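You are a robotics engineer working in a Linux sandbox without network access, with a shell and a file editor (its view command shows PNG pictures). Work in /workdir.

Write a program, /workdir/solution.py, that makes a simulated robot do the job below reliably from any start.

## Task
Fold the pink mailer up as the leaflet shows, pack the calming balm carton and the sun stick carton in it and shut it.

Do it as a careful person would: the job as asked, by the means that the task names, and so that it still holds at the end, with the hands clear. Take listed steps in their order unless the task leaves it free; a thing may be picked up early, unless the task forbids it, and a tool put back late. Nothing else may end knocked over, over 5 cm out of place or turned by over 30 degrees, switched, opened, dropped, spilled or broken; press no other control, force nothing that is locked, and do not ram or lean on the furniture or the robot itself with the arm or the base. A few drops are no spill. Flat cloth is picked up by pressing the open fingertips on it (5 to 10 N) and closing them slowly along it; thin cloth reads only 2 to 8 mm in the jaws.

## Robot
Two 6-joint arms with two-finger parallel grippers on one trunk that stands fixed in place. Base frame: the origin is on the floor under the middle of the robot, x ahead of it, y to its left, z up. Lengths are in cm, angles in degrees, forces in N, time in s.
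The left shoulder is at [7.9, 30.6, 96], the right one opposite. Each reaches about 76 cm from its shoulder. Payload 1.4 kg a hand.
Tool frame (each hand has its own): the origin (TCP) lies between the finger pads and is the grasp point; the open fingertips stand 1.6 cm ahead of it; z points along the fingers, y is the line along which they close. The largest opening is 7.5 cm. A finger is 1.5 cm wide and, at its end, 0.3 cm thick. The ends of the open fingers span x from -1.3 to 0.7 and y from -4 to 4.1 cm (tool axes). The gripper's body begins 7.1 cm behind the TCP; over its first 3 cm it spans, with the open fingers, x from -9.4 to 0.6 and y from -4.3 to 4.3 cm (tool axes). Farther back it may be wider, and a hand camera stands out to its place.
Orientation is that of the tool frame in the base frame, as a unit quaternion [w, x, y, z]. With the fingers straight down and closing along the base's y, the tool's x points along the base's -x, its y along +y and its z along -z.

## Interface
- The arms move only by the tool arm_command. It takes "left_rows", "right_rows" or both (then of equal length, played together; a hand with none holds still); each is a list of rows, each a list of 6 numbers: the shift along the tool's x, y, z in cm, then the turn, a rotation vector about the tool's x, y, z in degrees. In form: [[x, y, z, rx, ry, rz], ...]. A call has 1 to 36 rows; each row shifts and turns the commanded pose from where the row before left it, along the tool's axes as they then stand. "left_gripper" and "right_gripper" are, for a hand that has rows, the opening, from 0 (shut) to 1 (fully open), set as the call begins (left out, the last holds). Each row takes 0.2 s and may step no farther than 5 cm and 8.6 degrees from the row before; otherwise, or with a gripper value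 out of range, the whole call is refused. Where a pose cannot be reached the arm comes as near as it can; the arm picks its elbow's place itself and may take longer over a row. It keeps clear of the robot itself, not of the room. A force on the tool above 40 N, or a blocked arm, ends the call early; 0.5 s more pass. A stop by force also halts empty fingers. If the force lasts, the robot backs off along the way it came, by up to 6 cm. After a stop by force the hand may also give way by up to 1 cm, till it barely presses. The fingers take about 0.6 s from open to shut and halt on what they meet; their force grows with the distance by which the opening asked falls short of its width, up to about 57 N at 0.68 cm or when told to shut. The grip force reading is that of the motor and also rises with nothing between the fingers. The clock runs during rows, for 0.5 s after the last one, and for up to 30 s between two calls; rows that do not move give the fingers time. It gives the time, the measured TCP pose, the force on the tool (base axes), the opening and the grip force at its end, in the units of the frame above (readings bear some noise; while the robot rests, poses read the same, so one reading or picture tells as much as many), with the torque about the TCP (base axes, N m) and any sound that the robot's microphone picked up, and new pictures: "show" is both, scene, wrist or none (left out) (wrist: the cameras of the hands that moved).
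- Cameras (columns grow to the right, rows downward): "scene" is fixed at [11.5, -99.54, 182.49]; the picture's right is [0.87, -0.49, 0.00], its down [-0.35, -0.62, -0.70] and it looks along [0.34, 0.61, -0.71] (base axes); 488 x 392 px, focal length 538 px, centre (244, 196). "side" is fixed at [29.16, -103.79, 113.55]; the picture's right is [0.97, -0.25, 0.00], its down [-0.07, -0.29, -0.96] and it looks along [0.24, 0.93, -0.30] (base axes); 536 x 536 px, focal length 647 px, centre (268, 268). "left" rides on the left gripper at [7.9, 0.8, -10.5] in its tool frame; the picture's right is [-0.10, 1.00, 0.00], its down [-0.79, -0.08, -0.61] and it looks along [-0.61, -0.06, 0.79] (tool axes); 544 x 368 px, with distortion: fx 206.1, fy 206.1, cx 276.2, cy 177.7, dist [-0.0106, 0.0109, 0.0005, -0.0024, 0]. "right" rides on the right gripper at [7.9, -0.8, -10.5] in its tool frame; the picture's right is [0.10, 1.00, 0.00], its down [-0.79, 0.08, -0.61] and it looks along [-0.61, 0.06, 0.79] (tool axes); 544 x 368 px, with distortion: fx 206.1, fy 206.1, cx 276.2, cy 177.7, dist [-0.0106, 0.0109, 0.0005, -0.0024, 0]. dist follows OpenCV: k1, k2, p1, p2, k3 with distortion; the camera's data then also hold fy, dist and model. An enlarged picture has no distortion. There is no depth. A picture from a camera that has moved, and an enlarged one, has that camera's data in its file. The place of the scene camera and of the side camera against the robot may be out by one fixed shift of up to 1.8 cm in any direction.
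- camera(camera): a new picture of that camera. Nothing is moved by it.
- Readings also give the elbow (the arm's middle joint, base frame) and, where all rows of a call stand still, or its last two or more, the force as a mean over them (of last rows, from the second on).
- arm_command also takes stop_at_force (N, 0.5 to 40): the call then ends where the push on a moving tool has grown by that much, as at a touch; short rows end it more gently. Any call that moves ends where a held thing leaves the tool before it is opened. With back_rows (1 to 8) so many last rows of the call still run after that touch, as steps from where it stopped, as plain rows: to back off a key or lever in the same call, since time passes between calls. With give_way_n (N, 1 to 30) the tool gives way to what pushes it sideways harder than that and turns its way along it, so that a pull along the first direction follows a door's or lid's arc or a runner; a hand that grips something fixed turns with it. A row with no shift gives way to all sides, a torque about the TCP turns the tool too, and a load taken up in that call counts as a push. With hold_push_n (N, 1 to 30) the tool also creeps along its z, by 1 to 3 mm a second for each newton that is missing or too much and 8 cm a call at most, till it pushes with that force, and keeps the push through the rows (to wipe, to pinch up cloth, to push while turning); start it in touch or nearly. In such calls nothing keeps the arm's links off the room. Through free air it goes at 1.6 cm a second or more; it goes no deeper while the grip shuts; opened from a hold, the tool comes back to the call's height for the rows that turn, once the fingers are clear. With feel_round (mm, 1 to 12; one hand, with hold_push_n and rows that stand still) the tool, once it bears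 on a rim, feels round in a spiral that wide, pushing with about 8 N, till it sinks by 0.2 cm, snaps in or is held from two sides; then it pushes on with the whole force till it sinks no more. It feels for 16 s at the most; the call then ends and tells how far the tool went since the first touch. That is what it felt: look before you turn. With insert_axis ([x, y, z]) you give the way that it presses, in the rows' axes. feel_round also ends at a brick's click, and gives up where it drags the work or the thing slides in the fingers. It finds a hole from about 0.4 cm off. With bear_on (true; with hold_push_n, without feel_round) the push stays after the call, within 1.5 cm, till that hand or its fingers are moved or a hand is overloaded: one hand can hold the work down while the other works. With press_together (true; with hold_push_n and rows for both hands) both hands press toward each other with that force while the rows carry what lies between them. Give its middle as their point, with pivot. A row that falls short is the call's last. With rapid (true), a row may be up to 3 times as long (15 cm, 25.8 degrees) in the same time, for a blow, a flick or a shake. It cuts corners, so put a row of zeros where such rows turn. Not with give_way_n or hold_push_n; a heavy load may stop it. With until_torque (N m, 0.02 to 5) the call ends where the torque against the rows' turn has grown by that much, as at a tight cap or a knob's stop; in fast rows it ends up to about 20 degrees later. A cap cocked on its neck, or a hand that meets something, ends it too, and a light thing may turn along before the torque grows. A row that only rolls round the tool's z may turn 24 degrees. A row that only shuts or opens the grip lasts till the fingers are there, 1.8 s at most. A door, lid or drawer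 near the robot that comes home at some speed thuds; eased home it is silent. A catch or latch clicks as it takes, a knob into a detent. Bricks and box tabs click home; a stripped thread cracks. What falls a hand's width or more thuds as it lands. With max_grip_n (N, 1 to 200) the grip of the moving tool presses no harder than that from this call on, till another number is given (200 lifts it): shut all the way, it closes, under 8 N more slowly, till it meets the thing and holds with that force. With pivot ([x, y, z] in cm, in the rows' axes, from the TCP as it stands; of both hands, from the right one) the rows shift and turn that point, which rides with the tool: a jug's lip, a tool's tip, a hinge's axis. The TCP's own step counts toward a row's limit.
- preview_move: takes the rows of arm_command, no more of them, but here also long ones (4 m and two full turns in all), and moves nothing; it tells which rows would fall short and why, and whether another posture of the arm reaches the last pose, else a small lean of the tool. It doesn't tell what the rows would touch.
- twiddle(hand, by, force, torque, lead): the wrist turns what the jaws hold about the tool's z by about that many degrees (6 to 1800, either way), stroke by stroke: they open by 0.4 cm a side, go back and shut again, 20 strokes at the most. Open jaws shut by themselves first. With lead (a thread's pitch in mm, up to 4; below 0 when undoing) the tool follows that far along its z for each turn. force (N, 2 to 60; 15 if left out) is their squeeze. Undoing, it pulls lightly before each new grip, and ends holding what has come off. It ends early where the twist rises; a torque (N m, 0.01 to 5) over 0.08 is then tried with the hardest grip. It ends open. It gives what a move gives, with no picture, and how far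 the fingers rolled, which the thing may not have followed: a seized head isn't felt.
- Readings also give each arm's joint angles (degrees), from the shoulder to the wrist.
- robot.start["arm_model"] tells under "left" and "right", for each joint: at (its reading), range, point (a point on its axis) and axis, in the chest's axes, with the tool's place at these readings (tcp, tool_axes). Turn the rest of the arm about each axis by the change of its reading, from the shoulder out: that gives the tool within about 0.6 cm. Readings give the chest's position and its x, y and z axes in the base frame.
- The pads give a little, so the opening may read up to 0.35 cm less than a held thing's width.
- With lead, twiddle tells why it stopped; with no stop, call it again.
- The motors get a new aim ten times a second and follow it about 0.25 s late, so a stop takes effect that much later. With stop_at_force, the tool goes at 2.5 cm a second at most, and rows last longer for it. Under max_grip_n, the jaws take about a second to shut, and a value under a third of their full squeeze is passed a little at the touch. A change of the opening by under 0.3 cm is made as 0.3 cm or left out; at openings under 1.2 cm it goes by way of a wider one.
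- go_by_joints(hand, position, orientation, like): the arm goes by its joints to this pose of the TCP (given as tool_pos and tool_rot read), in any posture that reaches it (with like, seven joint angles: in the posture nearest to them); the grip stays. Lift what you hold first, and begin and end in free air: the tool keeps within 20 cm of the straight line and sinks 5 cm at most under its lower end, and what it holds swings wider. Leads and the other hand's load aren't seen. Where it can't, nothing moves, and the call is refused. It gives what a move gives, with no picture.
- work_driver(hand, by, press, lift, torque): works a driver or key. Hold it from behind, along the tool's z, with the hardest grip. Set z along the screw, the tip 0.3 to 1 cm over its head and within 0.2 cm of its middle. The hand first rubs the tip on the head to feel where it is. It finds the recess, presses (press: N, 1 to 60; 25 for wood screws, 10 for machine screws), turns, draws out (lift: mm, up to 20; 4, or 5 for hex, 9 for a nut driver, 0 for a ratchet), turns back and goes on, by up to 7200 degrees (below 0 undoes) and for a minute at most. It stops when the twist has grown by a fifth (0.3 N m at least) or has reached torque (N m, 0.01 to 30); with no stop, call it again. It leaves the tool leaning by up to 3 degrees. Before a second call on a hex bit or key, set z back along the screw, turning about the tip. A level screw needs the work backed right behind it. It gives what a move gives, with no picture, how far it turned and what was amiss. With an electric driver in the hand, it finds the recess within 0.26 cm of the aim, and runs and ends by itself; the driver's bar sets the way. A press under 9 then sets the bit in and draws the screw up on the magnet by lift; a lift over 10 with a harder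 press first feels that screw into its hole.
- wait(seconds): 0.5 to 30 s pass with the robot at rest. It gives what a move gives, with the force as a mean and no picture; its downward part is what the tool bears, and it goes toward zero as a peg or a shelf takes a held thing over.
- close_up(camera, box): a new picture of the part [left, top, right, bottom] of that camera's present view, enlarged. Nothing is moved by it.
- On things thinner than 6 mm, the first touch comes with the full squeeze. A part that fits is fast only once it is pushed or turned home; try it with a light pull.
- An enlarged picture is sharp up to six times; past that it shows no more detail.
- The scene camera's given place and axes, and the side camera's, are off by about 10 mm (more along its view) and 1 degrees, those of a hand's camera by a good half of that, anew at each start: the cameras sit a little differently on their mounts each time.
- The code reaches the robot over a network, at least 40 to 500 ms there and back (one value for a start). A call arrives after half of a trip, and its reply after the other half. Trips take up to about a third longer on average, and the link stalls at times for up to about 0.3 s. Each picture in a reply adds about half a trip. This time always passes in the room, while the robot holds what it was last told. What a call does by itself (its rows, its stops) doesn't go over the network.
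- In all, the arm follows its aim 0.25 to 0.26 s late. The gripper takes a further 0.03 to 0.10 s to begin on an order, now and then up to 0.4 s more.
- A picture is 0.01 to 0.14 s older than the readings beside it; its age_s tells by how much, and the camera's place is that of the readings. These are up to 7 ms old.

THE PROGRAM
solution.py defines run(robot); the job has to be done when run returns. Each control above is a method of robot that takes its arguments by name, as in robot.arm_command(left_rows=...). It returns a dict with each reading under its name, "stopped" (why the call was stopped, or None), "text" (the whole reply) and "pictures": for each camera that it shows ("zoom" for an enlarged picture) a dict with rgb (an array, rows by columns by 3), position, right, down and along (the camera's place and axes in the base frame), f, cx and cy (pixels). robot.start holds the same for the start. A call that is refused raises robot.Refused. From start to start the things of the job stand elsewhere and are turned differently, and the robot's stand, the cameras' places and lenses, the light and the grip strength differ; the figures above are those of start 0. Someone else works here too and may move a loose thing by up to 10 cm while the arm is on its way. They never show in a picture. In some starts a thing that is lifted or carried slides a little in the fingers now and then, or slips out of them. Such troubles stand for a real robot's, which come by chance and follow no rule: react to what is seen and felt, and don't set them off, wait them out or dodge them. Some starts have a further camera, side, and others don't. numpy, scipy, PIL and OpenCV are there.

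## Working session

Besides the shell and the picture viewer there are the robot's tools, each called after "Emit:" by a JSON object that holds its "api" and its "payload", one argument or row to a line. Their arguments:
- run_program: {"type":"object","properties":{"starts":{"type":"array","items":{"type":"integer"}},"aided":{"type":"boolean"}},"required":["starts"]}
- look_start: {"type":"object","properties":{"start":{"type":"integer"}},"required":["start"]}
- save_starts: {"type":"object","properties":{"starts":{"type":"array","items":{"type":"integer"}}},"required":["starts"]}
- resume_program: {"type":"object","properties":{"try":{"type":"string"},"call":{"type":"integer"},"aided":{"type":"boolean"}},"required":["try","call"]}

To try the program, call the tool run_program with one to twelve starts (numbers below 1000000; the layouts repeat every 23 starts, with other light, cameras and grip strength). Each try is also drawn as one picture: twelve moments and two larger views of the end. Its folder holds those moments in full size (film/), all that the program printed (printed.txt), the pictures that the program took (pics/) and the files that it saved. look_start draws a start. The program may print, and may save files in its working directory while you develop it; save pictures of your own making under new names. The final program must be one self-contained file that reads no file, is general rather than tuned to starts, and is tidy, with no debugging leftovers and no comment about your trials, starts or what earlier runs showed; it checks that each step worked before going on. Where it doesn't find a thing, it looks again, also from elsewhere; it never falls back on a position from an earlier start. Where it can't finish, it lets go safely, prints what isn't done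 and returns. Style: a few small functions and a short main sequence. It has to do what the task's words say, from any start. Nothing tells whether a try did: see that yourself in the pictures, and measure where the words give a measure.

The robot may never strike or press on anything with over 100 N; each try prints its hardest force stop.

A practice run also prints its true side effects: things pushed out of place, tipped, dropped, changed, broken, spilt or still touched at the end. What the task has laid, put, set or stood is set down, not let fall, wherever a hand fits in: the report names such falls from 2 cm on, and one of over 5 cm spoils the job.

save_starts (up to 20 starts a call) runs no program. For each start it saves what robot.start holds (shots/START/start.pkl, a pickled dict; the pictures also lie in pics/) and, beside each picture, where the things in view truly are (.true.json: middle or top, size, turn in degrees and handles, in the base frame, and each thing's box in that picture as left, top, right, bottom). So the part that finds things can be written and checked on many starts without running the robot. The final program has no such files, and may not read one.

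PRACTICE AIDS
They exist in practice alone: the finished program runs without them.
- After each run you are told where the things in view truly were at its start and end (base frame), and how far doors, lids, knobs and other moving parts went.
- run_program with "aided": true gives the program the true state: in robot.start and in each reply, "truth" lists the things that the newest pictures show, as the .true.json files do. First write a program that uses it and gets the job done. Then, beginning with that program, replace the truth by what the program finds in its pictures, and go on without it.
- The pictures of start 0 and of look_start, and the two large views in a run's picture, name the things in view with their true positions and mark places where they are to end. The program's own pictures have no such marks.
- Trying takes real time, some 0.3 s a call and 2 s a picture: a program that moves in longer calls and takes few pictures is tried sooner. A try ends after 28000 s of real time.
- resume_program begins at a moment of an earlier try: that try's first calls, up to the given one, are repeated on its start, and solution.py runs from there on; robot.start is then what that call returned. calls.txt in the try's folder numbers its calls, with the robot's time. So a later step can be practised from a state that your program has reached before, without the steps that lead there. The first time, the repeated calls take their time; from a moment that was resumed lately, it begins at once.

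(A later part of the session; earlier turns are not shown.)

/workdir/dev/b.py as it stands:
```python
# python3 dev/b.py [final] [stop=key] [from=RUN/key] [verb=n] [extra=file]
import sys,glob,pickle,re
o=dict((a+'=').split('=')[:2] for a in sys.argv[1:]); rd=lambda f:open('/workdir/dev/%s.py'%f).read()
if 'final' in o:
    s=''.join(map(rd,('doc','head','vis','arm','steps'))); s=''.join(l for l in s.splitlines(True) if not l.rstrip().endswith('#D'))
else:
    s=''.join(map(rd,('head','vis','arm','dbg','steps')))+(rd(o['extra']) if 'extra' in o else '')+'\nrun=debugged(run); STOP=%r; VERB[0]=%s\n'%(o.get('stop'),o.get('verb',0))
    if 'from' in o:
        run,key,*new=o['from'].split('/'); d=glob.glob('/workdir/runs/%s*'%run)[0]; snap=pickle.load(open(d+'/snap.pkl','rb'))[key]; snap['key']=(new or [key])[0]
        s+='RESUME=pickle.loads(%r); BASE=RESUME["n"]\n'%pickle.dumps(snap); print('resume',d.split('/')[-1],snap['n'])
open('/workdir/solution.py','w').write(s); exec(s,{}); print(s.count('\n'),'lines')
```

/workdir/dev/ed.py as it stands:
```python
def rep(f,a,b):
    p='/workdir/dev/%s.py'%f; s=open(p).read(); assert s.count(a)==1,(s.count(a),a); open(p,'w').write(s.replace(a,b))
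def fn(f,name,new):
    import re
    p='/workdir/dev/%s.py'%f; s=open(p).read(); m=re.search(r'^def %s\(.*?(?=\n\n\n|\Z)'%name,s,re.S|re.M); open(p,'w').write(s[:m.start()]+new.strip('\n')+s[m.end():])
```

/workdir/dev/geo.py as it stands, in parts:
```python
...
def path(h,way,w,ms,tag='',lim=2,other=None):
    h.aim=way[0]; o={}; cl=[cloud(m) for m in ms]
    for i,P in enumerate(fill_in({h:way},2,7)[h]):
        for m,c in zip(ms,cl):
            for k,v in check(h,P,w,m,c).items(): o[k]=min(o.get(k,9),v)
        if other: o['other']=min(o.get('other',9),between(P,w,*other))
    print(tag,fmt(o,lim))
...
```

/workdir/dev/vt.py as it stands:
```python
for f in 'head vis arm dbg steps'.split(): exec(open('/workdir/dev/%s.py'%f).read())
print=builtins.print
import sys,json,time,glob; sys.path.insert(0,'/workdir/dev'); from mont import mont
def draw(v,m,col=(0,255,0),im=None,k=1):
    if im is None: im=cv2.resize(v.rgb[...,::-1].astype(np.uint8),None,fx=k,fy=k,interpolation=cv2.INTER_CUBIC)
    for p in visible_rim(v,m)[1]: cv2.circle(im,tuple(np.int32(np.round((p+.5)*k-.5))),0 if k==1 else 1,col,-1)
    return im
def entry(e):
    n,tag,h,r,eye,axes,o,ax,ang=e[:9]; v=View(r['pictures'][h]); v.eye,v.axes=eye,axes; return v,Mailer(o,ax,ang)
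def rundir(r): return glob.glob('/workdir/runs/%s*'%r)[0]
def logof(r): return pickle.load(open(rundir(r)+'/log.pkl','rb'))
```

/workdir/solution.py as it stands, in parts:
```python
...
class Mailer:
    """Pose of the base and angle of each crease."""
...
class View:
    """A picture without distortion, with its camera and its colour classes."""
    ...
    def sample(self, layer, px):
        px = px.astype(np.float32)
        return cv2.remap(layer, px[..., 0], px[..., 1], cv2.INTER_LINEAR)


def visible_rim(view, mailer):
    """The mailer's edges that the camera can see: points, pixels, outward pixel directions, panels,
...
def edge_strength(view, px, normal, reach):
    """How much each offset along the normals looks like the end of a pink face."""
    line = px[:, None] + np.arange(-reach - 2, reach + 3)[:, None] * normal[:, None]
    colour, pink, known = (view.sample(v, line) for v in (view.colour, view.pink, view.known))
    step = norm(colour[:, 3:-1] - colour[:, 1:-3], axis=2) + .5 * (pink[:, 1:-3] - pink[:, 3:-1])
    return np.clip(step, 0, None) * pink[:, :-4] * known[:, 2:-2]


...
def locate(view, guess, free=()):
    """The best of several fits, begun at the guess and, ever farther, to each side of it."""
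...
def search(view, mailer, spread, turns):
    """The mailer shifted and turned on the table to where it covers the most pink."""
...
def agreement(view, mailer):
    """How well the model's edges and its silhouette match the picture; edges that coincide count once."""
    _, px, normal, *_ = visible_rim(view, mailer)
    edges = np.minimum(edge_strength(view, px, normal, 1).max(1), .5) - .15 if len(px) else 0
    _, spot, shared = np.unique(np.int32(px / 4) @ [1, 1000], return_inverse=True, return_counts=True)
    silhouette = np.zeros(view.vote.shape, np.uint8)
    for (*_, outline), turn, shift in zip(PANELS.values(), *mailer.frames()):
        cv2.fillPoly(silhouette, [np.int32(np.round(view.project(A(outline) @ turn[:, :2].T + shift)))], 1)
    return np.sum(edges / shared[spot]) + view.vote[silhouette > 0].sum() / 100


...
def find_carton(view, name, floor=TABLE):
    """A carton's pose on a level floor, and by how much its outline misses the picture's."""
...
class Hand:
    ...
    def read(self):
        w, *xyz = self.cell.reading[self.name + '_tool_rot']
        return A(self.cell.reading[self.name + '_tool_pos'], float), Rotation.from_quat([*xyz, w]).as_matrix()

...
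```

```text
truly, at the end (base frame, cm): pink mailer middle [40.5, 0.6, 74.1], turned -90.0 degrees; calming balm carton middle [41.4, 3.4, 75.2], turned 90.0 degrees; pink mailer inside top [40.9, 0.6, 74.3], turned -90.0 degrees; sun stick carton middle [40.9, -2.7, 75.2], turned 90.0 degrees; pink mailer left wall top middle [40.5, 9.1, 80.4], turned to 94.5 degrees (shut 90.0, open 0.0); pink mailer left front ear middle [37.3, 9.1, 77.2], turned to 89.5 degrees (shut 90.0, open 0.0); pink mailer right wall top middle [40.5, -7.9, 80.4], turned to 92.9 degrees (shut 90.0, open 0.0); pink mailer left outer wall middle [40.5, 9.4, 77.3], turned to 89.6 degrees (shut 90.0, open 0.0); pink mailer left inner wall middle [40.5, 8.7, 77.3], turned to 84.8 degrees (shut 90.0, open 0.0); pink mailer left lid wing middle [40.6, 8.1, 77.9], turned to 93.7 degrees (shut 90.0, open 0.0); pink mailer right front ear middle [37.3, -7.9, 77.2], turned to 89.5 degrees (shut 90.0, open 0.0); pink mailer right outer wall middle [40.5, -8.3, 77.3], turned to 89.6 degrees (shut 90.0, open 0.0); pink mailer left back ear middle [43.6, 9.1, 77.1], turned to 89.5 degrees (shut 90.0, open 0.0); pink mailer right inner wall middle [40.5, -7.5, 77.3], turned to 86.4 degrees (shut 90.0, open 0.0); pink mailer right lid wing middle [40.6, -6.9, 77.9], turned to 94.8 degrees (shut 90.0, open 0.0); pink mailer right back ear middle [43.6, -7.9, 77.1], turned to 89.5 degrees (shut 90.0, open 0.0)
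truly, parts that move: pink mailer right back ear turns from 90 (shut) to 0 (open) degrees: 0 at the start, -78.6 to 166.8 on the way, 89.5 at the end; pink mailer right lid wing turns from 90 (shut) to 0 (open) degrees: 0 at the start, 0 to 172 on the way, 94.8 at the end; pink mailer back wall turns from 90 (shut) to 0 (open) degrees: -0 at the start, -0 to 161.1 on the way, 91 at the end; pink mailer lid turns from 90 (shut) to 0 (open) degrees: -0 at the start, -58.8 to 91.4 on the way, 91.4 at the end; pink mailer right outer wall turns from 90 (shut) to 0 (open) degrees: -0 at the start, -0 to 90.4 on the way, 89.6 at the end; pink mailer right wall top turns from 90 (shut) to 0 (open) degrees: 0 at the start, 0 to 95 on the way, 92.9 at the end; pink mailer right inner wall turns from 90 (shut) to 0 (open) degrees: 0 at the start, 0 to 116 on the way, 86.4 at the end; pink mailer tuck flap turns from 90 (shut) to 0 (open) degrees: -0 at the start, -0 to 126.2 on the way, 88.2 at the end
532  t=910 lG=94 rG=95 lFE=90 rFE=90 lBE=90 rBE=90 lO=90 lW=94 lI=85 rO=90 rW=93 rI=86 
The mailer is packed and shut.

start 111: the program ran to its end; ended at 952 s after 536 calls; force stops 0; side effects: none; picture: runs/117_start111/film.png
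truly, at the start (base frame, cm): pink mailer middle [52.7, -2.4, 74.1], turned 67.0 degrees; calming balm carton middle [37.0, 26.8, 74.9], turned 88.0 degrees; pink mailer inside top [52.3, -2.3, 74.3], turned 67.0 degrees; sun stick carton middle [38.6, -30.3, 74.9], turned 70.0 degrees; pink mailer left back ear middle [40.4, -9.3, 74.1], turned to 0.0 degrees (shut 90.0, open 0.0); pink mailer left inner wall middle [45.4, -19.9, 74.1], turned to 0.0 degrees (shut 90.0, open 0.0); pink mailer left wall top middle [46.7, -16.7, 74.1], turned to 0.0 degrees (shut 90.0, open 0.0); pink mailer left lid wing middle [32.7, -5.0, 74.1], turned to 0.0 degrees (shut 90.0, open 0.0); pink mailer left outer wall middle [48.0, -13.5, 74.1], turned to -0.0 degrees (shut 90.0, open 0.0); pink mailer tuck flap middle [28.9, 7.5, 74.1], turned to -0.0 degrees (shut 90.0, open 0.0); pink mailer back wall middle [44.5, 1.0, 74.1], turned to -0.0 degrees (shut 90.0, open 0.0); pink mailer left front ear middle [56.4, -15.9, 74.1], turned to -0.0 degrees (shut 90.0, open 0.0); pink mailer lid middle [36.6, 4.3, 74.1], turned to -0.0 degrees (shut 90.0, open 0.0); pink mailer right lid wing middle [40.4, 13.5, 74.1], turned to 0.0 degrees (shut 90.0, open 0.0); pink mailer front wall middle [60.7, -5.8, 74.1], turned to 0.0 degrees (shut 90.0, open 0.0); pink mailer right back ear middle [48.9, 11.0, 74.1], turned to 0.0 degrees (shut 90.0, open 0.0)
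truly, at the end (base frame, cm): pink mailer middle [40.1, -0.6, 74.1], turned -91.0 degrees; calming balm carton middle [40.4, 2.2, 75.2], turned 88.0 degrees; pink mailer inside top [40.5, -0.6, 74.3], turned -91.0 degrees; sun stick carton middle [40.3, -3.9, 75.2], turned 91.0 degrees; pink mailer right wall top middle [39.9, -9.1, 80.4], turned to 92.7 degrees (shut 90.0, open 0.0); pink mailer left wall top middle [40.3, 7.9, 80.4], turned to 92.7 degrees (shut 90.0, open 0.0); pink mailer right front ear middle [36.7, -9.0, 77.2], turned to 89.5 degrees (shut 90.0, open 0.0); pink mailer left front ear middle [37.1, 8.0, 77.2], turned to 89.5 degrees (shut 90.0, open 0.0); pink mailer right outer wall middle [39.9, -9.4, 77.3], turned to 89.6 degrees (shut 90.0, open 0.0); pink mailer left outer wall middle [40.3, 8.3, 77.3], turned to 89.6 degrees (shut 90.0, open 0.0); pink mailer right inner wall middle [39.9, -8.7, 77.3], turned to 86.7 degrees (shut 90.0, open 0.0); pink mailer right lid wing middle [40.0, -8.1, 77.9], turned to 94.7 degrees (shut 90.0, open 0.0); pink mailer left inner wall middle [40.3, 7.5, 77.3], turned to 86.7 degrees (shut 90.0, open 0.0); pink mailer left lid wing middle [40.4, 6.9, 77.9], turned to 94.8 degrees (shut 90.0, open 0.0); pink mailer right back ear middle [42.9, -9.2, 77.1], turned to 89.5 degrees (shut 90.0, open 0.0); pink mailer left back ear middle [43.4, 7.8, 77.1], turned to 89.5 degrees (shut 90.0, open 0.0)
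truly, parts that move: pink mailer left back ear turns from 90 (shut) to 0 (open) degrees: 0 at the start, -70.2 to 166.3 on the way, 89.5 at the end; pink mailer left inner wall turns from 90 (shut) to 0 (open) degrees: 0 at the start, 0 to 111.8 on the way, 86.7 at the end; pink mailer left wall top turns from 90 (shut) to 0 (open) degrees: 0 at the start, 0 to 99.4 on the way, 92.7 at the end; pink mailer left lid wing turns from 90 (shut) to 0 (open) degrees: 0 at the start, 0 to 172 on the way, 94.8 at the end; pink mailer left outer wall turns from 90 (shut) to 0 (open) degrees: -0 at the start, -0 to 90.5 on the way, 89.6 at the end; pink mailer tuck flap turns from 90 (shut) to 0 (open) degrees: -0 at the start, -0 to 129.4 on the way, 88.3 at the end; pink mailer back wall turns from 90 (shut) to 0 (open) degrees: -0 at the start, -0 to 158.5 on the way, 91.1 at the end; pink mailer left front ear turns from 90 (shut) to 0 (open) degrees: -0 at the start, -0 to 167.4 on the way, 89.5 at the end
536  t=952 lG=95 rG=95 lFE=90 rFE=90 lBE=90 rBE=90 lO=90 lW=93 lI=87 rO=90 rW=93 rI=87 
The mailer is packed and shut.

start 112: the program ran to its end; ended at 1029 s after 544 calls; force stops 0; side effects: none; picture: runs/117_start112/film.png
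truly, at the start (base frame, cm): pink mailer middle [55.3, 11.8, 74.1], turned 146.0 degrees; calming balm carton middle [54.3, 35.5, 74.9], turned -167.0 degrees; pink mailer inside top [55.1, 11.4, 74.3], turned 146.0 degrees; sun stick carton middle [67.6, -30.8, 74.9], turned -123.0 degrees; pink mailer right inner wall middle [39.5, 22.2, 74.1], turned to 0.0 degrees (shut 90.0, open 0.0); pink mailer right front ear middle [50.9, 25.1, 74.1], turned to -0.0 degrees (shut 90.0, open 0.0); pink mailer right wall top middle [42.4, 20.3, 74.1], turned to 0.0 degrees (shut 90.0, open 0.0); pink mailer tuck flap middle [41.1, -9.7, 74.1], turned to -0.0 degrees (shut 90.0, open 0.0)
truly, at the end (base frame, cm): pink mailer middle [40.1, -1.2, 74.1], turned -90.0 degrees; calming balm carton middle [41.0, 1.7, 75.2], turned -90.0 degrees; pink mailer inside top [40.5, -1.2, 74.3], turned -90.0 degrees; sun stick carton middle [40.6, -4.4, 75.2], turned -90.0 degrees; pink mailer right wall top middle [40.1, -9.7, 80.4], turned to 92.6 degrees (shut 90.0, open 0.0); pink mailer right front ear middle [36.9, -9.7, 77.2], turned to 89.5 degrees (shut 90.0, open 0.0); pink mailer left wall top middle [40.0, 7.3, 80.4], turned to 93.7 degrees (shut 90.0, open 0.0); pink mailer right outer wall middle [40.1, -10.0, 77.3], turned to 89.6 degrees (shut 90.0, open 0.0); pink mailer right inner wall middle [40.1, -9.3, 77.3], turned to 86.7 degrees (shut 90.0, open 0.0); pink mailer left front ear middle [36.9, 7.3, 77.2], turned to 89.5 degrees (shut 90.0, open 0.0); pink mailer right lid wing middle [40.2, -8.7, 77.9], turned to 95.2 degrees (shut 90.0, open 0.0); pink mailer left outer wall middle [40.0, 7.7, 77.3], turned to 89.6 degrees (shut 90.0, open 0.0); pink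 mailer left inner wall middle [40.0, 6.9, 77.3], turned to 85.7 degrees (shut 90.0, open 0.0); pink mailer right back ear middle [43.2, -9.7, 77.1], turned to 89.5 degrees (shut 90.0, open 0.0); pink mailer left lid wing middle [40.2, 6.3, 77.9], turned to 95.8 degrees (shut 90.0, open 0.0); pink mailer left back ear middle [43.1, 7.3, 77.1], turned to 89.5 degrees (shut 90.0, open 0.0)
truly, parts that move: pink mailer right inner wall turns from 90 (shut) to 0 (open) degrees: 0 at the start, 0 to 112.5 on the way, 86.7 at the end; pink mailer right front ear turns from 90 (shut) to 0 (open) degrees: -0 at the start, -0 to 169.8 on the way, 89.5 at the end; pink mailer right wall top turns from 90 (shut) to 0 (open) degrees: 0 at the start, -0.1 to 97.7 on the way, 92.6 at the end; pink mailer tuck flap turns from 90 (shut) to 0 (open) degrees: -0 at the start, -0 to 124.9 on the way, 88.1 at the end; pink mailer right back ear turns from 90 (shut) to 0 (open) degrees: 0 at the start, -78.9 to 171.4 on the way, 89.5 at the end; pink mailer right outer wall turns from 90 (shut) to 0 (open) degrees: -0 at the start, -0.2 to 90.5 on the way, 89.6 at the end; pink mailer right lid wing turns from 90 (shut) to 0 (open) degrees: 0 at the start, -0.5 to 172 on the way, 95.2 at the end; pink mailer lid turns from 90 (shut) to 0 (open) degrees: -0 at the start, -61.7 to 91.5 on the way, 91.5 at the end
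544  t=1028 lG=96 rG=95 lFE=90 rFE=90 lBE=90 rBE=90 lO=90 lW=94 lI=86 rO=90 rW=93 rI=87 
The mailer is packed and shut.

start 113: the program ran to its end; ended at 957 s after 513 calls; force stops 0; side effects: none; picture: runs/117_start113/film.png
truly, at the start (base frame, cm): pink mailer middle [33.1, 8.2, 74.1], turned -102.0 degrees; calming balm carton middle [50.4, 34.7, 74.9], turned -177.0 degrees; pink mailer inside top [33.5, 8.1, 74.3], turned -102.0 degrees; sun stick carton middle [37.8, -24.7, 74.9], turned 82.0 degrees; pink mailer right inner wall middle [29.1, -10.3, 74.1], turned to 0.0 degrees (shut 90.0, open 0.0); pink mailer right wall top middle [29.8, -7.0, 74.1], turned to 0.0 degrees (shut 90.0, open 0.0); pink mailer right outer wall middle [30.6, -3.6, 74.1], turned to -0.0 degrees (shut 90.0, open 0.0); pink mailer right front ear middle [22.3, -0.7, 74.1], turned to -0.0 degrees (shut 90.0, open 0.0); pink mailer right back ear middle [39.2, -4.4, 74.1], turned to 0.0 degrees (shut 90.0, open 0.0); pink mailer front wall middle [24.6, 10.0, 74.1], turned to 0.0 degrees (shut 90.0, open 0.0); pink mailer back wall middle [41.7, 6.3, 74.1], turned to -0.0 degrees (shut 90.0, open 0.0); pink mailer right lid wing middle [48.1, -5.4, 74.1], turned to 0.0 degrees (shut 90.0, open 0.0); pink mailer lid middle [50.2, 4.4, 74.1], turned to -0.0 degrees (shut 90.0, open 0.0); pink mailer left inner wall middle [37.2, 26.6, 74.1], turned to 0.0 degrees (shut 90.0, open 0.0); pink mailer left front ear middle [27.0, 20.8, 74.1], turned to -0.0 degrees (shut 90.0, open 0.0); pink mailer left outer wall middle [35.7, 19.9, 74.1], turned to -0.0 degrees (shut 90.0, open 0.0)
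truly, at the end (base frame, cm): pink mailer middle [40.7, 0.1, 74.1], turned -91.0 degrees; calming balm carton middle [41.6, 2.9, 75.2], turned 89.0 degrees; pink mailer inside top [41.1, 0.1, 74.3], turned -91.0 degrees; sun stick carton middle [41.0, -3.2, 75.2], turned 89.0 degrees; pink mailer left wall top middle [40.8, 8.7, 80.4], turned to 93.7 degrees (shut 90.0, open 0.0); pink mailer right wall top middle [40.5, -8.4, 80.4], turned to 92.9 degrees (shut 90.0, open 0.0); pink mailer left front ear middle [37.6, 8.7, 77.2], turned to 89.5 degrees (shut 90.0, open 0.0); pink mailer right front ear middle [37.3, -8.3, 77.2], turned to 89.5 degrees (shut 90.0, open 0.0); pink mailer right outer wall middle [40.5, -8.7, 77.3], turned to 89.6 degrees (shut 90.0, open 0.0); pink mailer left outer wall middle [40.8, 9.0, 77.3], turned to 89.6 degrees (shut 90.0, open 0.0); pink mailer right inner wall middle [40.5, -8.0, 77.3], turned to 86.4 degrees (shut 90.0, open 0.0); pink mailer left inner wall middle [40.8, 8.3, 77.3], turned to 85.6 degrees (shut 90.0, open 0.0); pink mailer left lid wing middle [40.9, 7.7, 77.9], turned to 93.1 degrees (shut 90.0, open 0.0); pink mailer right lid wing middle [40.6, -7.4, 77.9], turned to 95.0 degrees (shut 90.0, open 0.0); pink mailer right back ear middle [43.6, -8.4, 77.1], turned to 89.5 degrees (shut 90.0, open 0.0); pink mailer left back ear middle [43.9, 8.6, 77.1], turned to 89.5 degrees (shut 90.0, open 0.0)
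truly, parts that move: pink mailer right inner wall turns from 90 (shut) to 0 (open) degrees: 0 at the start, 0 to 116.7 on the way, 86.4 at the end; pink mailer right wall top turns from 90 (shut) to 0 (open) degrees: 0 at the start, 0 to 97.7 on the way, 92.9 at the end; pink mailer right outer wall turns from 90 (shut) to 0 (open) degrees: -0 at the start, -0 to 90.5 on the way, 89.6 at the end; pink mailer right front ear turns from 90 (shut) to 0 (open) degrees: -0 at the start, -0 to 169.7 on the way, 89.5 at the end; pink mailer right back ear turns from 90 (shut) to 0 (open) degrees: 0 at the start, -77.9 to 172 on the way, 89.5 at the end; pink mailer front wall turns from 90 (shut) to 0 (open) degrees: 0 at the start, 0 to 133.2 on the way, 89.3 at the end; pink mailer back wall turns from 90 (shut) to 0 (open) degrees: -0 at the start, -0 to 160.9 on the way, 91 at the end; pink mailer right lid wing turns from 90 (shut) to 0 (open) degrees: 0 at the start, 0 to 172 on the way, 95 at the end
513  t=956 lG=93 rG=95 lFE=90 rFE=90 lBE=90 rBE=90 lO=90 lW=94 lI=86 rO=90 rW=93 rI=86 
The mailer is packed and shut.
```

```bash
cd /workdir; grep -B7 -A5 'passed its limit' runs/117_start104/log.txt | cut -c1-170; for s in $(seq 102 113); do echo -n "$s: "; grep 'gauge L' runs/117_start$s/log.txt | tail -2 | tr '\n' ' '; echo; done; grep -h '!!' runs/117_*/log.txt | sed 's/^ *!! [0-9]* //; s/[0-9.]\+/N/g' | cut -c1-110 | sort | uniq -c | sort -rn
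```

```text
301 pinched l [ 8.6 -4.3  8.3] w2.08 g9 p47 r0 F [ 1 -2 -1]
304 pinched l [ 8.8 -4.1  8.7] w0.89 g26 p48 r1 F [ 2 -2  2]
306 eased l [ 8.6 -3.9  8.1] w1.33 g32 p49 r0 F [ 5 -4  5]
  !! 308 ease_pinch stopped in row 5 (left hand): the held thing left the tool; the commanded pose is now the measured o []
309 eased l [ 8.8 -3.9  8.1] w0.92 g8 p49 r1 F [ 3 -1  3]
  ~ 310 heard: click, click
312 pressed 17 l [ 8.8 -3.6  6.5] w0.89 g56 p49 r3 F [ 6 -9 25]
  !! 313 press_side stopped in row 2 (left hand): the force on the tool passed its limit at 45 N (the readings are from  []
   choose [292.7 262.9]
320 choose l q0.74 d1.7,0  # M41.5,-0.7 y-91 t0 lO=90 lW=94 lI=85
   astray left [-0.2  0.2  0.3] [-1.9  1.5  0. ]
== pack.1 322 t615
   in hand [ 0. -0.  0.] 0.13455222549327997 4.09
102:    gauge L 88(91) T 85(88)    gauge L 88(91) T 85(88) 
103:    gauge L 87(91) T 86(88)    gauge L 87(91) T 85(88) 
104:    gauge L 88(91) T 87(88)    gauge L 88(91) T 85(88) 
105:    gauge L 88(90) T 85(89)    gauge L 88(91) T 85(88) 
106:    gauge L 88(92) T 86(88)    gauge L 88(92) T 85(88) 
107:    gauge L 88(91) T 86(88)    gauge L 88(91) T 85(88) 
108:    gauge L 87(91) T 86(88)    gauge L 88(91) T 85(88) 
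109:    gauge L 88(91) T 85(88)    gauge L 88(91) T 85(88) 
110:    gauge L 87(91) T 86(88)    gauge L 87(91) T 86(88) 
111:    gauge L 88(91) T 84(88)    gauge L 88(91) T 84(88) 
112:    gauge L 88(92) T 85(88)    gauge L 88(92) T 85(88) 
113:    gauge L 87(91) T 87(88)    gauge L 88(91) T 85(88) 
     21 ease_pinch stopped in row N (left hand): the held thing left the tool; the commanded pose is now the measured 
     13 press  ['left (row N: the arm would meet the other arm; short by N cm and N degrees)']
      6 ease_pinch stopped in row N (right hand): the held thing left the tool; the commanded pose is now the measured
      3 steer_tuck stopped in row N (right hand): the held thing left the tool; the commanded pose is now the measured
      3 right_back_wall stopped in row N (right hand): the held thing left the tool; the commanded pose is now the mea
      1 press_side stopped in row N (left hand): the force on the tool passed its limit at N N (the readings are from 
      1 press stopped in row N (left hand): the held thing left the tool; the commanded pose is now the measured o []
      1 latch_side stopped in row N (left hand): the held thing left the tool; the commanded pose is now the measured 
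      1 grip_wall stopped in row N (right hand): the held thing left the tool; the commanded pose is now the measured 
      1 face_robot  ['left (row N: joint N at its end (N is at the shoulder); short by N cm and N degrees)']
      1 face_robot  ["left (row N: the arm can't take that pose from this posture; short by N cm and N degrees)"]
```

View /workdir/runs/117_start104/film.png

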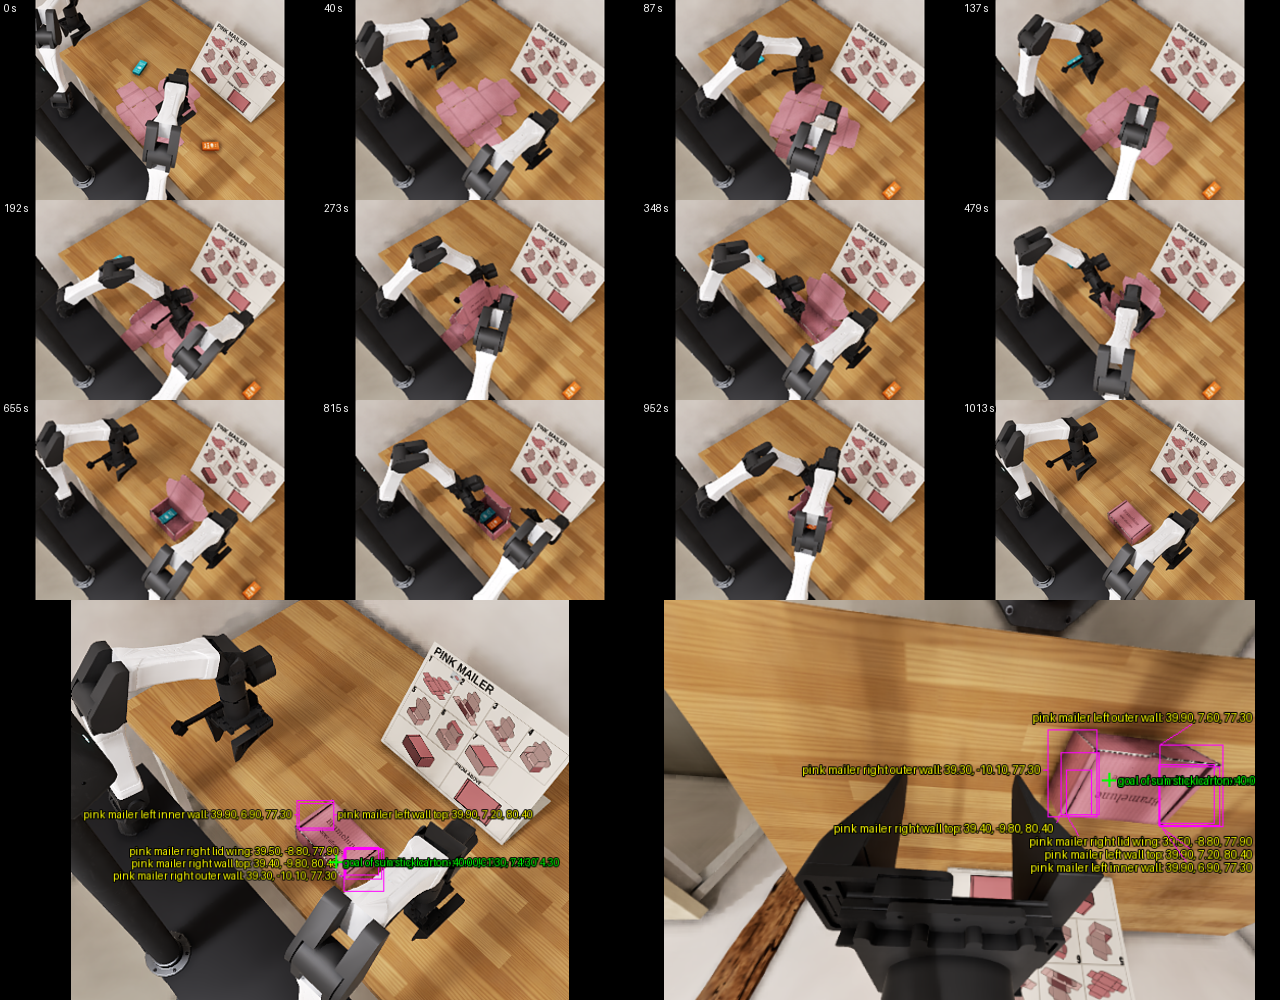

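```bash
cd /workdir && cat > /tmp/e3.py <<'EOF'
import sys; sys.path.insert(0,'/workdir/dev')
from ed import *
rep('vis',"""        px = px.astype(np.float32)
        return cv2.remap(layer, px[..., 0], px[..., 1], cv2.INTER_LINEAR)
""","""        if not px.size:
            return np.zeros(px.shape[:2] + layer.shape[2:])
        px = px.astype(np.float32)
        return cv2.remap(layer, px[..., 0], px[..., 1], cv2.INTER_LINEAR)
""")
rep('vis',"""    edges = np.minimum(edge_strength(view, px, normal, 1).max(1), .5) - .15 if len(px) else 0
""","""    edges = np.minimum(edge_strength(view, px, normal, 1).max(1), .5) - .15
""")
EOF
python3 /tmp/e3.py; cat > dev/t11.py <<'EOF'
exec(open('/workdir/dev/vt.py').read())
e=logof('117_start104')[5]; v,m=entry(e)
print('normal',locate(v,m)[1],agreement(v,m))
for o in ([0,0,300],[200,0,74],[-100,50,74]):
    far=Mailer(o,m.axes,m.angles); print(len(visible_rim(v,far)[0]),locate(v,far)[1],agreement(v,far),search(v,far,12,np.arange(-24,25,8))[1])
p=dict(e[3]['pictures'][e[2]])
for val in (0,255):
    p['rgb']=np.full_like(p['rgb'],val); w=View(p); w.eye,w.axes=v.eye,v.axes
    print(val,locate(w,m)[1],search(w,m,12,np.arange(-24,25,8))[1],find_carton(w,'sun stick'),find_carton(w,'calming balm'))
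EOF
python3 dev/t11.py; python3 dev/b.py final; awk 'length>120{print FILENAME": "FNR": "length}' solution.py; grep -n -E 'print|open\(|pickle|truth|VERB|peek|#D' solution.py; echo; grep -n -E '#|"""' solution.py | sed 's/  */ /g' | cut -c1-150
```

```text
normal 0.9534883720930233 623.5365935315689
0 0.0 0.0 0.0
0 0.0 0.0 0.0
0 0.0 0.0 0.0
0 0.0 0.0 (None, inf) (None, inf)
255 0.0 0.0 (None, inf) (None, inf)
1375 lines
1349:            print(f'{step.__name__}: {trouble}')
1375:    print('Not done: ' + ', '.join(what for what, *_ in job) if job else 'The mailer is packed and shut.')

1:"""Folds the pink mailer, packs the calming balm and the sun stick in it and shuts it.
7:"""
33: """Rotation matrix of a rotation vector in degrees."""
62: """A step that did not work."""
65:# ---------------------------------------------------------------- the blank
66:# Mailer frame: origin on the table under the base's middle, x to its right, y toward the lid.
67:HALF = 0.15 # half the board's thickness
75: """name: (parent, a point on the crease, direction away from it, outline as it lies flat)"""
114: """Index of the panel at these points of the flat blank, -1 beside it."""
120: """Points along all outlines: place, outward direction, panel, panel beyond it (or -1)."""
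135: """Points spread over all panels, a little off the rim, and their panels."""
153: """Pose of the base and angle of each crease."""
163: """Per panel: the rotation and shift that take its flat mid-plane into the room."""
178:# ---------------------------------------------------------------- pictures
180: """A picture without distortion, with its camera and its colour classes."""
194: self.known = cv2.dilate(np.uint8(lit), np.ones((5, 5))) # all but the black hands
218: """The mailer's edges that the camera can see: points, pixels, outward pixel directions, panels,
219: and whether they stand out against the room."""
247: """How much each offset along the normals looks like the end of a pink face."""
255: """Draws the model onto the picture's edges; gives it and the share of its rim that was found."""
290: """The best of several fits, begun at the guess and, ever farther, to each side of it."""
302: """The mailer shifted and turned on the table to where it covers the most pink."""
313: """How well the model's edges and its silhouette match the picture; edges that coincide count once."""
327: """The clearest patch of this carton's colour: teal for the balm, orange for the sun stick."""
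340: """A carton's pose on a level floor, and by how much its outline misses the picture's."""
357: """Pixels of the tips of the open fingers, which stand dark against the table."""
373: """Where the camera must be to see these points at these pixels."""
379:# ---------------------------------------------------------------- the hands
380:TIP = A([.05, 0, 1.85]) # end of the shut fingers, tool axes
381:CAMERA = A([10.3, 0, -11.4]) # outer edge of the hand's camera, tool axes
382:CROSSBAR = (.6, 0, -7.1) # edge of the gripper's body, tool axes
384:DOWN = A([[0, -1, 0], [-1, 0, 0], [0, 0, -1.]]) # fingers down, camera toward the robot
385:STIFFNESS = (75, 75, 75, 10, 10, 10) # N m / rad, from the shoulder to the wrist
386:ROOM = Mailer([0, 0, TABLE], Rz(-90)) # x to the robot's right, y ahead
390: """The robot, its last readings and what is known of the mailer."""
397: """The mailer's axes, turned by quarters till y points away from the robot."""
405: """Takes hands through equally long lists of poses; poses just out of reach are passed by."""
420: loaded = not stopped and norm(hand.force()) > 12 # it then stands well off its aim
429: """The same ways in steps no longer than these, the hands keeping time with each other."""
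441: """Places are given for the right hand; the left hand mirrors them."""
446: self.mount, self.offsets, self.lift = np.zeros(3), np.zeros(5), 0. # errors of camera and readings
447: self.tilts = [] # equations for the offsets
467: """The tool's pose, corrected by what the camera has shown."""
473: """What the readings may be turned about: the tool's axes, the arm's pitch and the wrist's bend."""
482: """A point on each joint's axis and its direction, with the tool at this pose."""
497: """How far a pose lies within the arm's reach, its joints' ranges and the room before the robot."""
505: """The aim that puts a point of the fingers at this place, pushing there with this force.
506: The hand leans to its own side by lean and toward the robot by pitch."""
531: """Commands the aim outright where the hand is off it, as it is after a move that was cut short."""
539: """Pushes down till this force is felt; pose gives the aim for a push."""
550: """Goes through places (arguments of pose, and a grip), making up for what the soft arm lags.
551: Ends where the push grows beyond the limit, and tells how many places it has passed."""
566: """A picture from the hand's camera, with the camera where it truly is."""
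574: """The camera's true place on the hand follows from the open fingertips, which alone are dark in all views."""
581: """Takes the mailer as seen; any tilt or height of it is an error of this hand's readings."""
594: """Sees where the mailer lies now, and how these creases stand."""
605: """The angles of creases, each of which may be anywhere in its range."""
617: """Which of these sets of angles the mailer has."""
625:# ---------------------------------------------------------------- finding things
626:STATIONS = ((27, 31), (40, 36), (15, 34)) # places to look from, in the room
646: """Looks for the mailer near where it last was, and then all over the table."""
661: """Roughly where a carton lies."""
672:# ---------------------------------------------------------------- handling the cartons
673:GRASP = .7 # height of the fingertips when they hold a carton
677: """Frame, lean and pitch of the least slanted grasp across the carton that the arm reaches well."""
688: """Takes a carton by its long sides, looking again till it has lain still; gives the pitch of the hand."""
693: if norm(vr(hand.aim[1].T @ over[1])) > 130: # the shorter way round may pass the wrist's end stop
718: """Lays a carton aside, lengthwise to the robot, so that the blank has room."""
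732:# ---------------------------------------------------------------- placing the blank
734: """Shifts and turns the flat blank with a fingertip of each hand on it."""
736: more = 1.08 + 3 / np.hypot(norm(shift), 10.5 * np.radians(turn)) # the soft arms lag by 3 cm
757: """Brings the blank before the robot with the lid to one side, clear of the leaflet while it turns."""
768:# ---------------------------------------------------------------- front and back wall
769:# The blank lies sideways here, so each hand has one of the two walls on its own side.
775: """Presses the blank onto the table with shut fingers."""
784: """Raises a flat flap a little: the pad of one open finger presses on its edge and draws it up."""
811: """The angle of a flap, seen slantwise from outside."""
822: """The place just behind a flap that stands at this angle, from its crease."""
827: """Lays a wall over, far past upright, for it springs back by half."""
852: """Bends the tuck flap up, so that a finger gets under it and the lid."""
861: """Lifts the lid on a widening arc, which keeps it straight, and then reaches under the back wall itself."""
877:# ---------------------------------------------------------------- holding the box by its front wall
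878:BENCH = A([41., 0, TABLE]) # where the box stands, its front to the robot
879:BESIDE = (19, -5, 12, 30, 12) # where a hand has a good view of its side
880:OVER_SIDE = (12, -6, 18, 0, 28) # and of its side wall's inner face
900: """Grips the front wall and sets the box on its place, facing the robot."""
916: """Opens the hand, unless it is shut on nothing, and draws it back along its fingers."""
935: """Holds the box down by its front wall, from the hand's own side."""
945: """Leaves the front wall to pull the back wall upright by its ear, and takes the front wall again."""
960:# ---------------------------------------------------------------- ears and side walls
961:SPRUNG = (52, 40, 68) # how a rolled side wall stands while it is not locked
965: """The place just outside a panel at this point of the flat blank, and the way into the panel."""
980: """Swings an ear in and on, nearly against its wall, for it springs back by half."""
997: """An ear that is left standing out would jam the side flap."""
1008: """Gets a finger under the side flap while the other hand lifts the box, and sets the flap upright."""
1028: """Rolls the inner wall over the ears with one finger, while the other keeps the outer wall upright."""
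1038: """The fingers on both sides of the doubled wall, so slanted that the gripper's crossbar can bear on it."""
1045: """Shuts the fingers on the doubled wall. Rocking them then draws its tabs off the floor, where they jam."""
1056: """Grips anew, just firmly enough to keep the tabs over their slots; tells whether the wall is still closed up."""
1066: """Bears on the doubled wall with the crossbar and rolls that inward, which drives the tabs home.
1067: Going on with open fingers seats them, or else breaks the top crease in for the next try."""
1081: """Locks the tabs. They get home only when the ears lie low, that is, with the front and back wall upright."""
1102: """Whether the hand's side wall stands doubled, or has sprung out again."""
1126:# ---------------------------------------------------------------- packing
1128: """Sets a carton down in the hand's own half of the box."""
1140: if miss < .5: # it may have slid along the fingers
1169:# ---------------------------------------------------------------- wings, tuck flap and lid
1171: """The angles of the lid and the tuck flap, seen from the side."""
1178: """The angles of the wings, seen from the front."""
1186: """Pinches the tuck flap by its corner and bends it over, leaving it spring enough to hold the lid."""
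1206: """Pinches a wing and turns it about its crease, which leaves the lid where it is."""
1224: """Swings a wing in with one open finger and pinches it flat on the lid, for it springs back by half."""
1261: """The angle of the lid when it should be down, seen from the side."""
1267: """One fingertip on the tuck flap, this far from its crease, and the other on the lid or a gap behind it."""
1275: """Brings the lid down with one finger on it and one on the tuck flap, which so enters behind the front wall.
1276: The lid has to lead at first, or the finger would slide up the flap."""
1325:# ---------------------------------------------------------------- the job
1327: """Sets down a carton that is still held and takes the hands away, last the one that holds the mailer down."""
1340: """Does a step, and anew if it goes wrong; tells whether it has worked."""
```

```bash
cd /workdir && python3 dev/b.py final && cp solution.py dev/final_118.py && md5sum solution.py
```

```text
1375 lines
3c52f99a3cd1d45b02973c6cc60a1b19  solution.py
```

Emit:
{"api": "run_program", "payload": {
  "starts": [114,115,116,117,118,119,120,121,122,123,124,125]
}}

```text
start 114: the program ran to its end; ended at 980 s after 535 calls; force stops 0; side effects: none; picture: runs/118_start114/film.png
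truly, at the start (base frame, cm): pink mailer middle [51.8, -2.1, 74.1], turned 73.0 degrees; calming balm carton middle [37.6, 39.4, 74.9], turned -156.0 degrees; pink mailer inside top [51.4, -2.0, 74.3], turned 73.0 degrees; sun stick carton middle [30.5, -26.5, 74.9], turned -155.0 degrees; pink mailer right lid wing middle [37.9, 12.5, 74.1], turned to 0.0 degrees (shut 90.0, open 0.0); pink mailer tuck flap middle [27.2, 5.3, 74.1], turned to -0.0 degrees (shut 90.0, open 0.0); pink mailer left lid wing middle [32.2, -6.7, 74.1], turned to 0.0 degrees (shut 90.0, open 0.0); pink mailer lid middle [35.1, 2.9, 74.1], turned to -0.0 degrees (shut 90.0, open 0.0); pink mailer left back ear middle [40.3, -10.2, 74.1], turned to 0.0 degrees (shut 90.0, open 0.0); pink mailer right back ear middle [46.7, 10.9, 74.1], turned to 0.0 degrees (shut 90.0, open 0.0); pink mailer back wall middle [43.3, 0.4, 74.1], turned to -0.0 degrees (shut 90.0, open 0.0); pink mailer left wall top middle [47.3, -17.0, 74.1], turned to 0.0 degrees (shut 90.0, open 0.0); pink mailer left inner wall middle [46.4, -20.2, 74.1], turned to 0.0 degrees (shut 90.0, open 0.0); pink mailer left outer wall middle [48.3, -13.6, 74.1], turned to -0.0 degrees (shut 90.0, open 0.0); pink mailer right outer wall middle [55.2, 9.4, 74.1], turned to -0.0 degrees (shut 90.0, open 0.0); pink mailer right wall top middle [56.2, 12.7, 74.1], turned to 0.0 degrees (shut 90.0, open 0.0)
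truly, at the end (base frame, cm): pink mailer middle [40.6, -0.8, 74.1], turned -91.0 degrees; calming balm carton middle [41.6, 2.2, 75.2], turned -90.0 degrees; pink mailer inside top [41.0, -0.8, 74.3], turned -91.0 degrees; sun stick carton middle [40.7, -4.4, 75.2], turned -89.0 degrees; pink mailer right wall top middle [40.5, -9.4, 80.4], turned to 91.6 degrees (shut 90.0, open 0.0); pink mailer left wall top middle [40.8, 7.7, 80.4], turned to 91.9 degrees (shut 90.0, open 0.0); pink mailer right front ear middle [37.3, -9.3, 77.2], turned to 89.5 degrees (shut 90.0, open 0.0); pink mailer left front ear middle [37.6, 7.7, 77.2], turned to 89.5 degrees (shut 90.0, open 0.0); pink mailer right outer wall middle [40.5, -9.7, 77.3], turned to 89.6 degrees (shut 90.0, open 0.0); pink mailer left outer wall middle [40.8, 8.0, 77.3], turned to 89.6 degrees (shut 90.0, open 0.0); pink mailer right lid wing middle [40.6, -8.6, 77.9], turned to 89.1 degrees (shut 90.0, open 0.0); pink mailer right inner wall middle [40.5, -9.0, 77.3], turned to 87.7 degrees (shut 90.0, open 0.0); pink mailer left inner wall middle [40.8, 7.3, 77.3], turned to 87.4 degrees (shut 90.0, open 0.0); pink mailer left lid wing middle [40.9, 6.7, 77.9], turned to 95.0 degrees (shut 90.0, open 0.0); pink mailer right back ear middle [43.6, -9.4, 77.1], turned to 89.5 degrees (shut 90.0, open 0.0); pink mailer left back ear middle [43.9, 7.6, 77.1], turned to 89.5 degrees (shut 90.0, open 0.0)
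truly, parts that move: pink mailer right lid wing turns from 90 (shut) to 0 (open) degrees: 0 at the start, -7.5 to 172 on the way, 89.1 at the end; pink mailer tuck flap turns from 90 (shut) to 0 (open) degrees: -0 at the start, -0 to 123 on the way, 88.1 at the end; pink mailer left lid wing turns from 90 (shut) to 0 (open) degrees: 0 at the start, 0 to 172 on the way, 95 at the end; pink mailer lid turns from 90 (shut) to 0 (open) degrees: -0 at the start, -61.5 to 91.5 on the way, 91.5 at the end; pink mailer left back ear turns from 90 (shut) to 0 (open) degrees: 0 at the start, -77.5 to 165.7 on the way, 89.5 at the end; pink mailer right back ear turns from 90 (shut) to 0 (open) degrees: 0 at the start, -77.5 to 172 on the way, 89.5 at the end; pink mailer back wall turns from 90 (shut) to 0 (open) degrees: -0 at the start, -0 to 160.8 on the way, 90.9 at the end; pink mailer left wall top turns from 90 (shut) to 0 (open) degrees: 0 at the start, -0.1 to 99.4 on the way, 91.9 at the end
The mailer is packed and shut.

start 115: the program ran to its end; ended at 1006 s after 530 calls; force stops 0; side effects: none; picture: runs/118_start115/film.png
truly, at the start (base frame, cm): pink mailer middle [47.3, -17.9, 74.1], turned -102.0 degrees; calming balm carton middle [66.7, 6.1, 74.9], turned -125.0 degrees; pink mailer inside top [47.7, -18.0, 74.3], turned -102.0 degrees; sun stick carton middle [57.3, -43.7, 74.9], turned -177.0 degrees; pink mailer right inner wall middle [43.3, -36.4, 74.1], turned to 0.0 degrees (shut 90.0, open 0.0); pink mailer right front ear middle [36.5, -26.8, 74.1], turned to -0.0 degrees (shut 90.0, open 0.0); pink mailer right wall top middle [44.1, -33.1, 74.1], turned to 0.0 degrees (shut 90.0, open 0.0); pink mailer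 right outer wall middle [44.8, -29.7, 74.1], turned to -0.0 degrees (shut 90.0, open 0.0)
truly, at the end (base frame, cm): pink mailer middle [41.3, 0.8, 74.1], turned -92.0 degrees; calming balm carton middle [42.3, 3.8, 75.2], turned -91.0 degrees; pink mailer inside top [41.7, 0.7, 74.3], turned -92.0 degrees; sun stick carton middle [41.6, -3.0, 75.2], turned 90.0 degrees; pink mailer left wall top middle [41.5, 9.3, 80.4], turned to 93.7 degrees (shut 90.0, open 0.0); pink mailer right wall top middle [41.1, -7.8, 80.4], turned to 92.0 degrees (shut 90.0, open 0.0); pink mailer left front ear middle [38.3, 9.3, 77.2], turned to 89.5 degrees (shut 90.0, open 0.0); pink mailer right front ear middle [37.9, -7.7, 77.2], turned to 89.5 degrees (shut 90.0, open 0.0); pink mailer left outer wall middle [41.5, 9.6, 77.3], turned to 89.6 degrees (shut 90.0, open 0.0); pink mailer right outer wall middle [41.1, -8.1, 77.3], turned to 89.6 degrees (shut 90.0, open 0.0); pink mailer left inner wall middle [41.5, 8.9, 77.3], turned to 85.7 degrees (shut 90.0, open 0.0); pink mailer left lid wing middle [41.6, 8.2, 77.9], turned to 95.0 degrees (shut 90.0, open 0.0); pink mailer right inner wall middle [41.1, -7.4, 77.3], turned to 87.4 degrees (shut 90.0, open 0.0); pink mailer right lid wing middle [41.2, -6.7, 77.9], turned to 95.0 degrees (shut 90.0, open 0.0); pink mailer left back ear middle [44.6, 9.2, 77.1], turned to 89.5 degrees (shut 90.0, open 0.0); pink mailer right back ear middle [44.2, -7.8, 77.1], turned to 89.5 degrees (shut 90.0, open 0.0)
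truly, parts that move: pink mailer right inner wall turns from 90 (shut) to 0 (open) degrees: 0 at the start, 0 to 112.5 on the way, 87.4 at the end; pink mailer right front ear turns from 90 (shut) to 0 (open) degrees: -0 at the start, -1.1 to 170.9 on the way, 89.5 at the end; pink mailer right wall top turns from 90 (shut) to 0 (open) degrees: 0 at the start, 0 to 97.7 on the way, 92 at the end; pink mailer right outer wall turns from 90 (shut) to 0 (open) degrees: -0 at the start, -0 to 90.5 on the way, 89.6 at the end; pink mailer front wall turns from 90 (shut) to 0 (open) degrees: 0 at the start, 0 to 134.9 on the way, 89.3 at the end; pink mailer left front ear turns from 90 (shut) to 0 (open) degrees: -0 at the start, -1.1 to 167.6 on the way, 89.5 at the end; pink mailer left outer wall turns from 90 (shut) to 0 (open) degrees: -0 at the start, -0 to 90.4 on the way, 89.6 at the end; pink mailer left wall top turns from 90 (shut) to 0 (open) degrees: 0 at the start, 0 to 98.8 on the way, 93.7 at the end
The mailer is packed and shut.

start 116: the program ran to its end; ended at 870 s after 485 calls; force stops 0; side effects: none; picture: runs/118_start116/film.png
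truly, at the start (base frame, cm): pink mailer middle [50.6, -15.2, 74.1], turned -16.0 degrees; calming balm carton middle [47.9, 23.8, 74.9], turned -126.0 degrees; pink mailer inside top [50.7, -14.8, 74.3], turned -16.0 degrees; sun stick carton middle [54.6, -43.5, 74.9], turned -178.0 degrees; pink mailer left front ear middle [37.7, -20.6, 74.1], turned to -0.0 degrees (shut 90.0, open 0.0)
truly, at the end (base frame, cm): pink mailer middle [40.3, -0.3, 74.1], turned -92.0 degrees; calming balm carton middle [41.1, 2.8, 75.2], turned -93.0 degrees; pink mailer inside top [40.7, -0.3, 74.3], turned -92.0 degrees; sun stick carton middle [41.3, -3.3, 75.2], turned 88.0 degrees; pink mailer right wall top middle [40.1, -8.8, 80.4], turned to 92.5 degrees (shut 90.0, open 0.0); pink mailer left wall top middle [40.6, 8.2, 80.4], turned to 92.3 degrees (shut 90.0, open 0.0); pink mailer right front ear middle [36.9, -8.7, 77.2], turned to 89.5 degrees (shut 90.0, open 0.0); pink mailer right outer wall middle [40.1, -9.1, 77.3], turned to 89.6 degrees (shut 90.0, open 0.0); pink mailer left front ear middle [37.4, 8.3, 77.2], turned to 89.5 degrees (shut 90.0, open 0.0); pink mailer right inner wall middle [40.1, -8.4, 77.3], turned to 86.8 degrees (shut 90.0, open 0.0); pink mailer right lid wing middle [40.2, -7.8, 77.9], turned to 95.0 degrees (shut 90.0, open 0.0); pink mailer left outer wall middle [40.6, 8.6, 77.3], turned to 89.6 degrees (shut 90.0, open 0.0); pink mailer left inner wall middle [40.6, 7.9, 77.3], turned to 87.1 degrees (shut 90.0, open 0.0); pink mailer right back ear middle [43.2, -8.9, 77.1], turned to 89.5 degrees (shut 90.0, open 0.0); pink mailer left lid wing middle [40.7, 7.2, 77.9], turned to 94.8 degrees (shut 90.0, open 0.0); pink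 mailer left back ear middle [43.7, 8.1, 77.1], turned to 89.5 degrees (shut 90.0, open 0.0)
truly, parts that move: pink mailer left front ear turns from 90 (shut) to 0 (open) degrees: -0 at the start, -0 to 167.9 on the way, 89.5 at the end; pink mailer left wall top turns from 90 (shut) to 0 (open) degrees: 0 at the start, -0.1 to 99.5 on the way, 92.3 at the end; pink mailer left inner wall turns from 90 (shut) to 0 (open) degrees: 0 at the start, 0 to 111.4 on the way, 87.1 at the end; pink mailer left outer wall turns from 90 (shut) to 0 (open) degrees: -0 at the start, -0 to 90.5 on the way, 89.6 at the end; pink mailer left back ear turns from 90 (shut) to 0 (open) degrees: 0 at the start, -76.1 to 160.2 on the way, 89.5 at the end; pink mailer left lid wing turns from 90 (shut) to 0 (open) degrees: 0 at the start, 0 to 172 on the way, 94.8 at the end; pink mailer front wall turns from 90 (shut) to 0 (open) degrees: 0 at the start, 0 to 128.4 on the way, 89.4 at the end; pink mailer back wall turns from 90 (shut) to 0 (open) degrees: -0 at the start, -0 to 160.3 on the way, 90.9 at the end
The mailer is packed and shut.

start 117: the program ran to its end; ended at 925 s after 512 calls; force stops 0; side effects: none; picture: runs/118_start117/film.png
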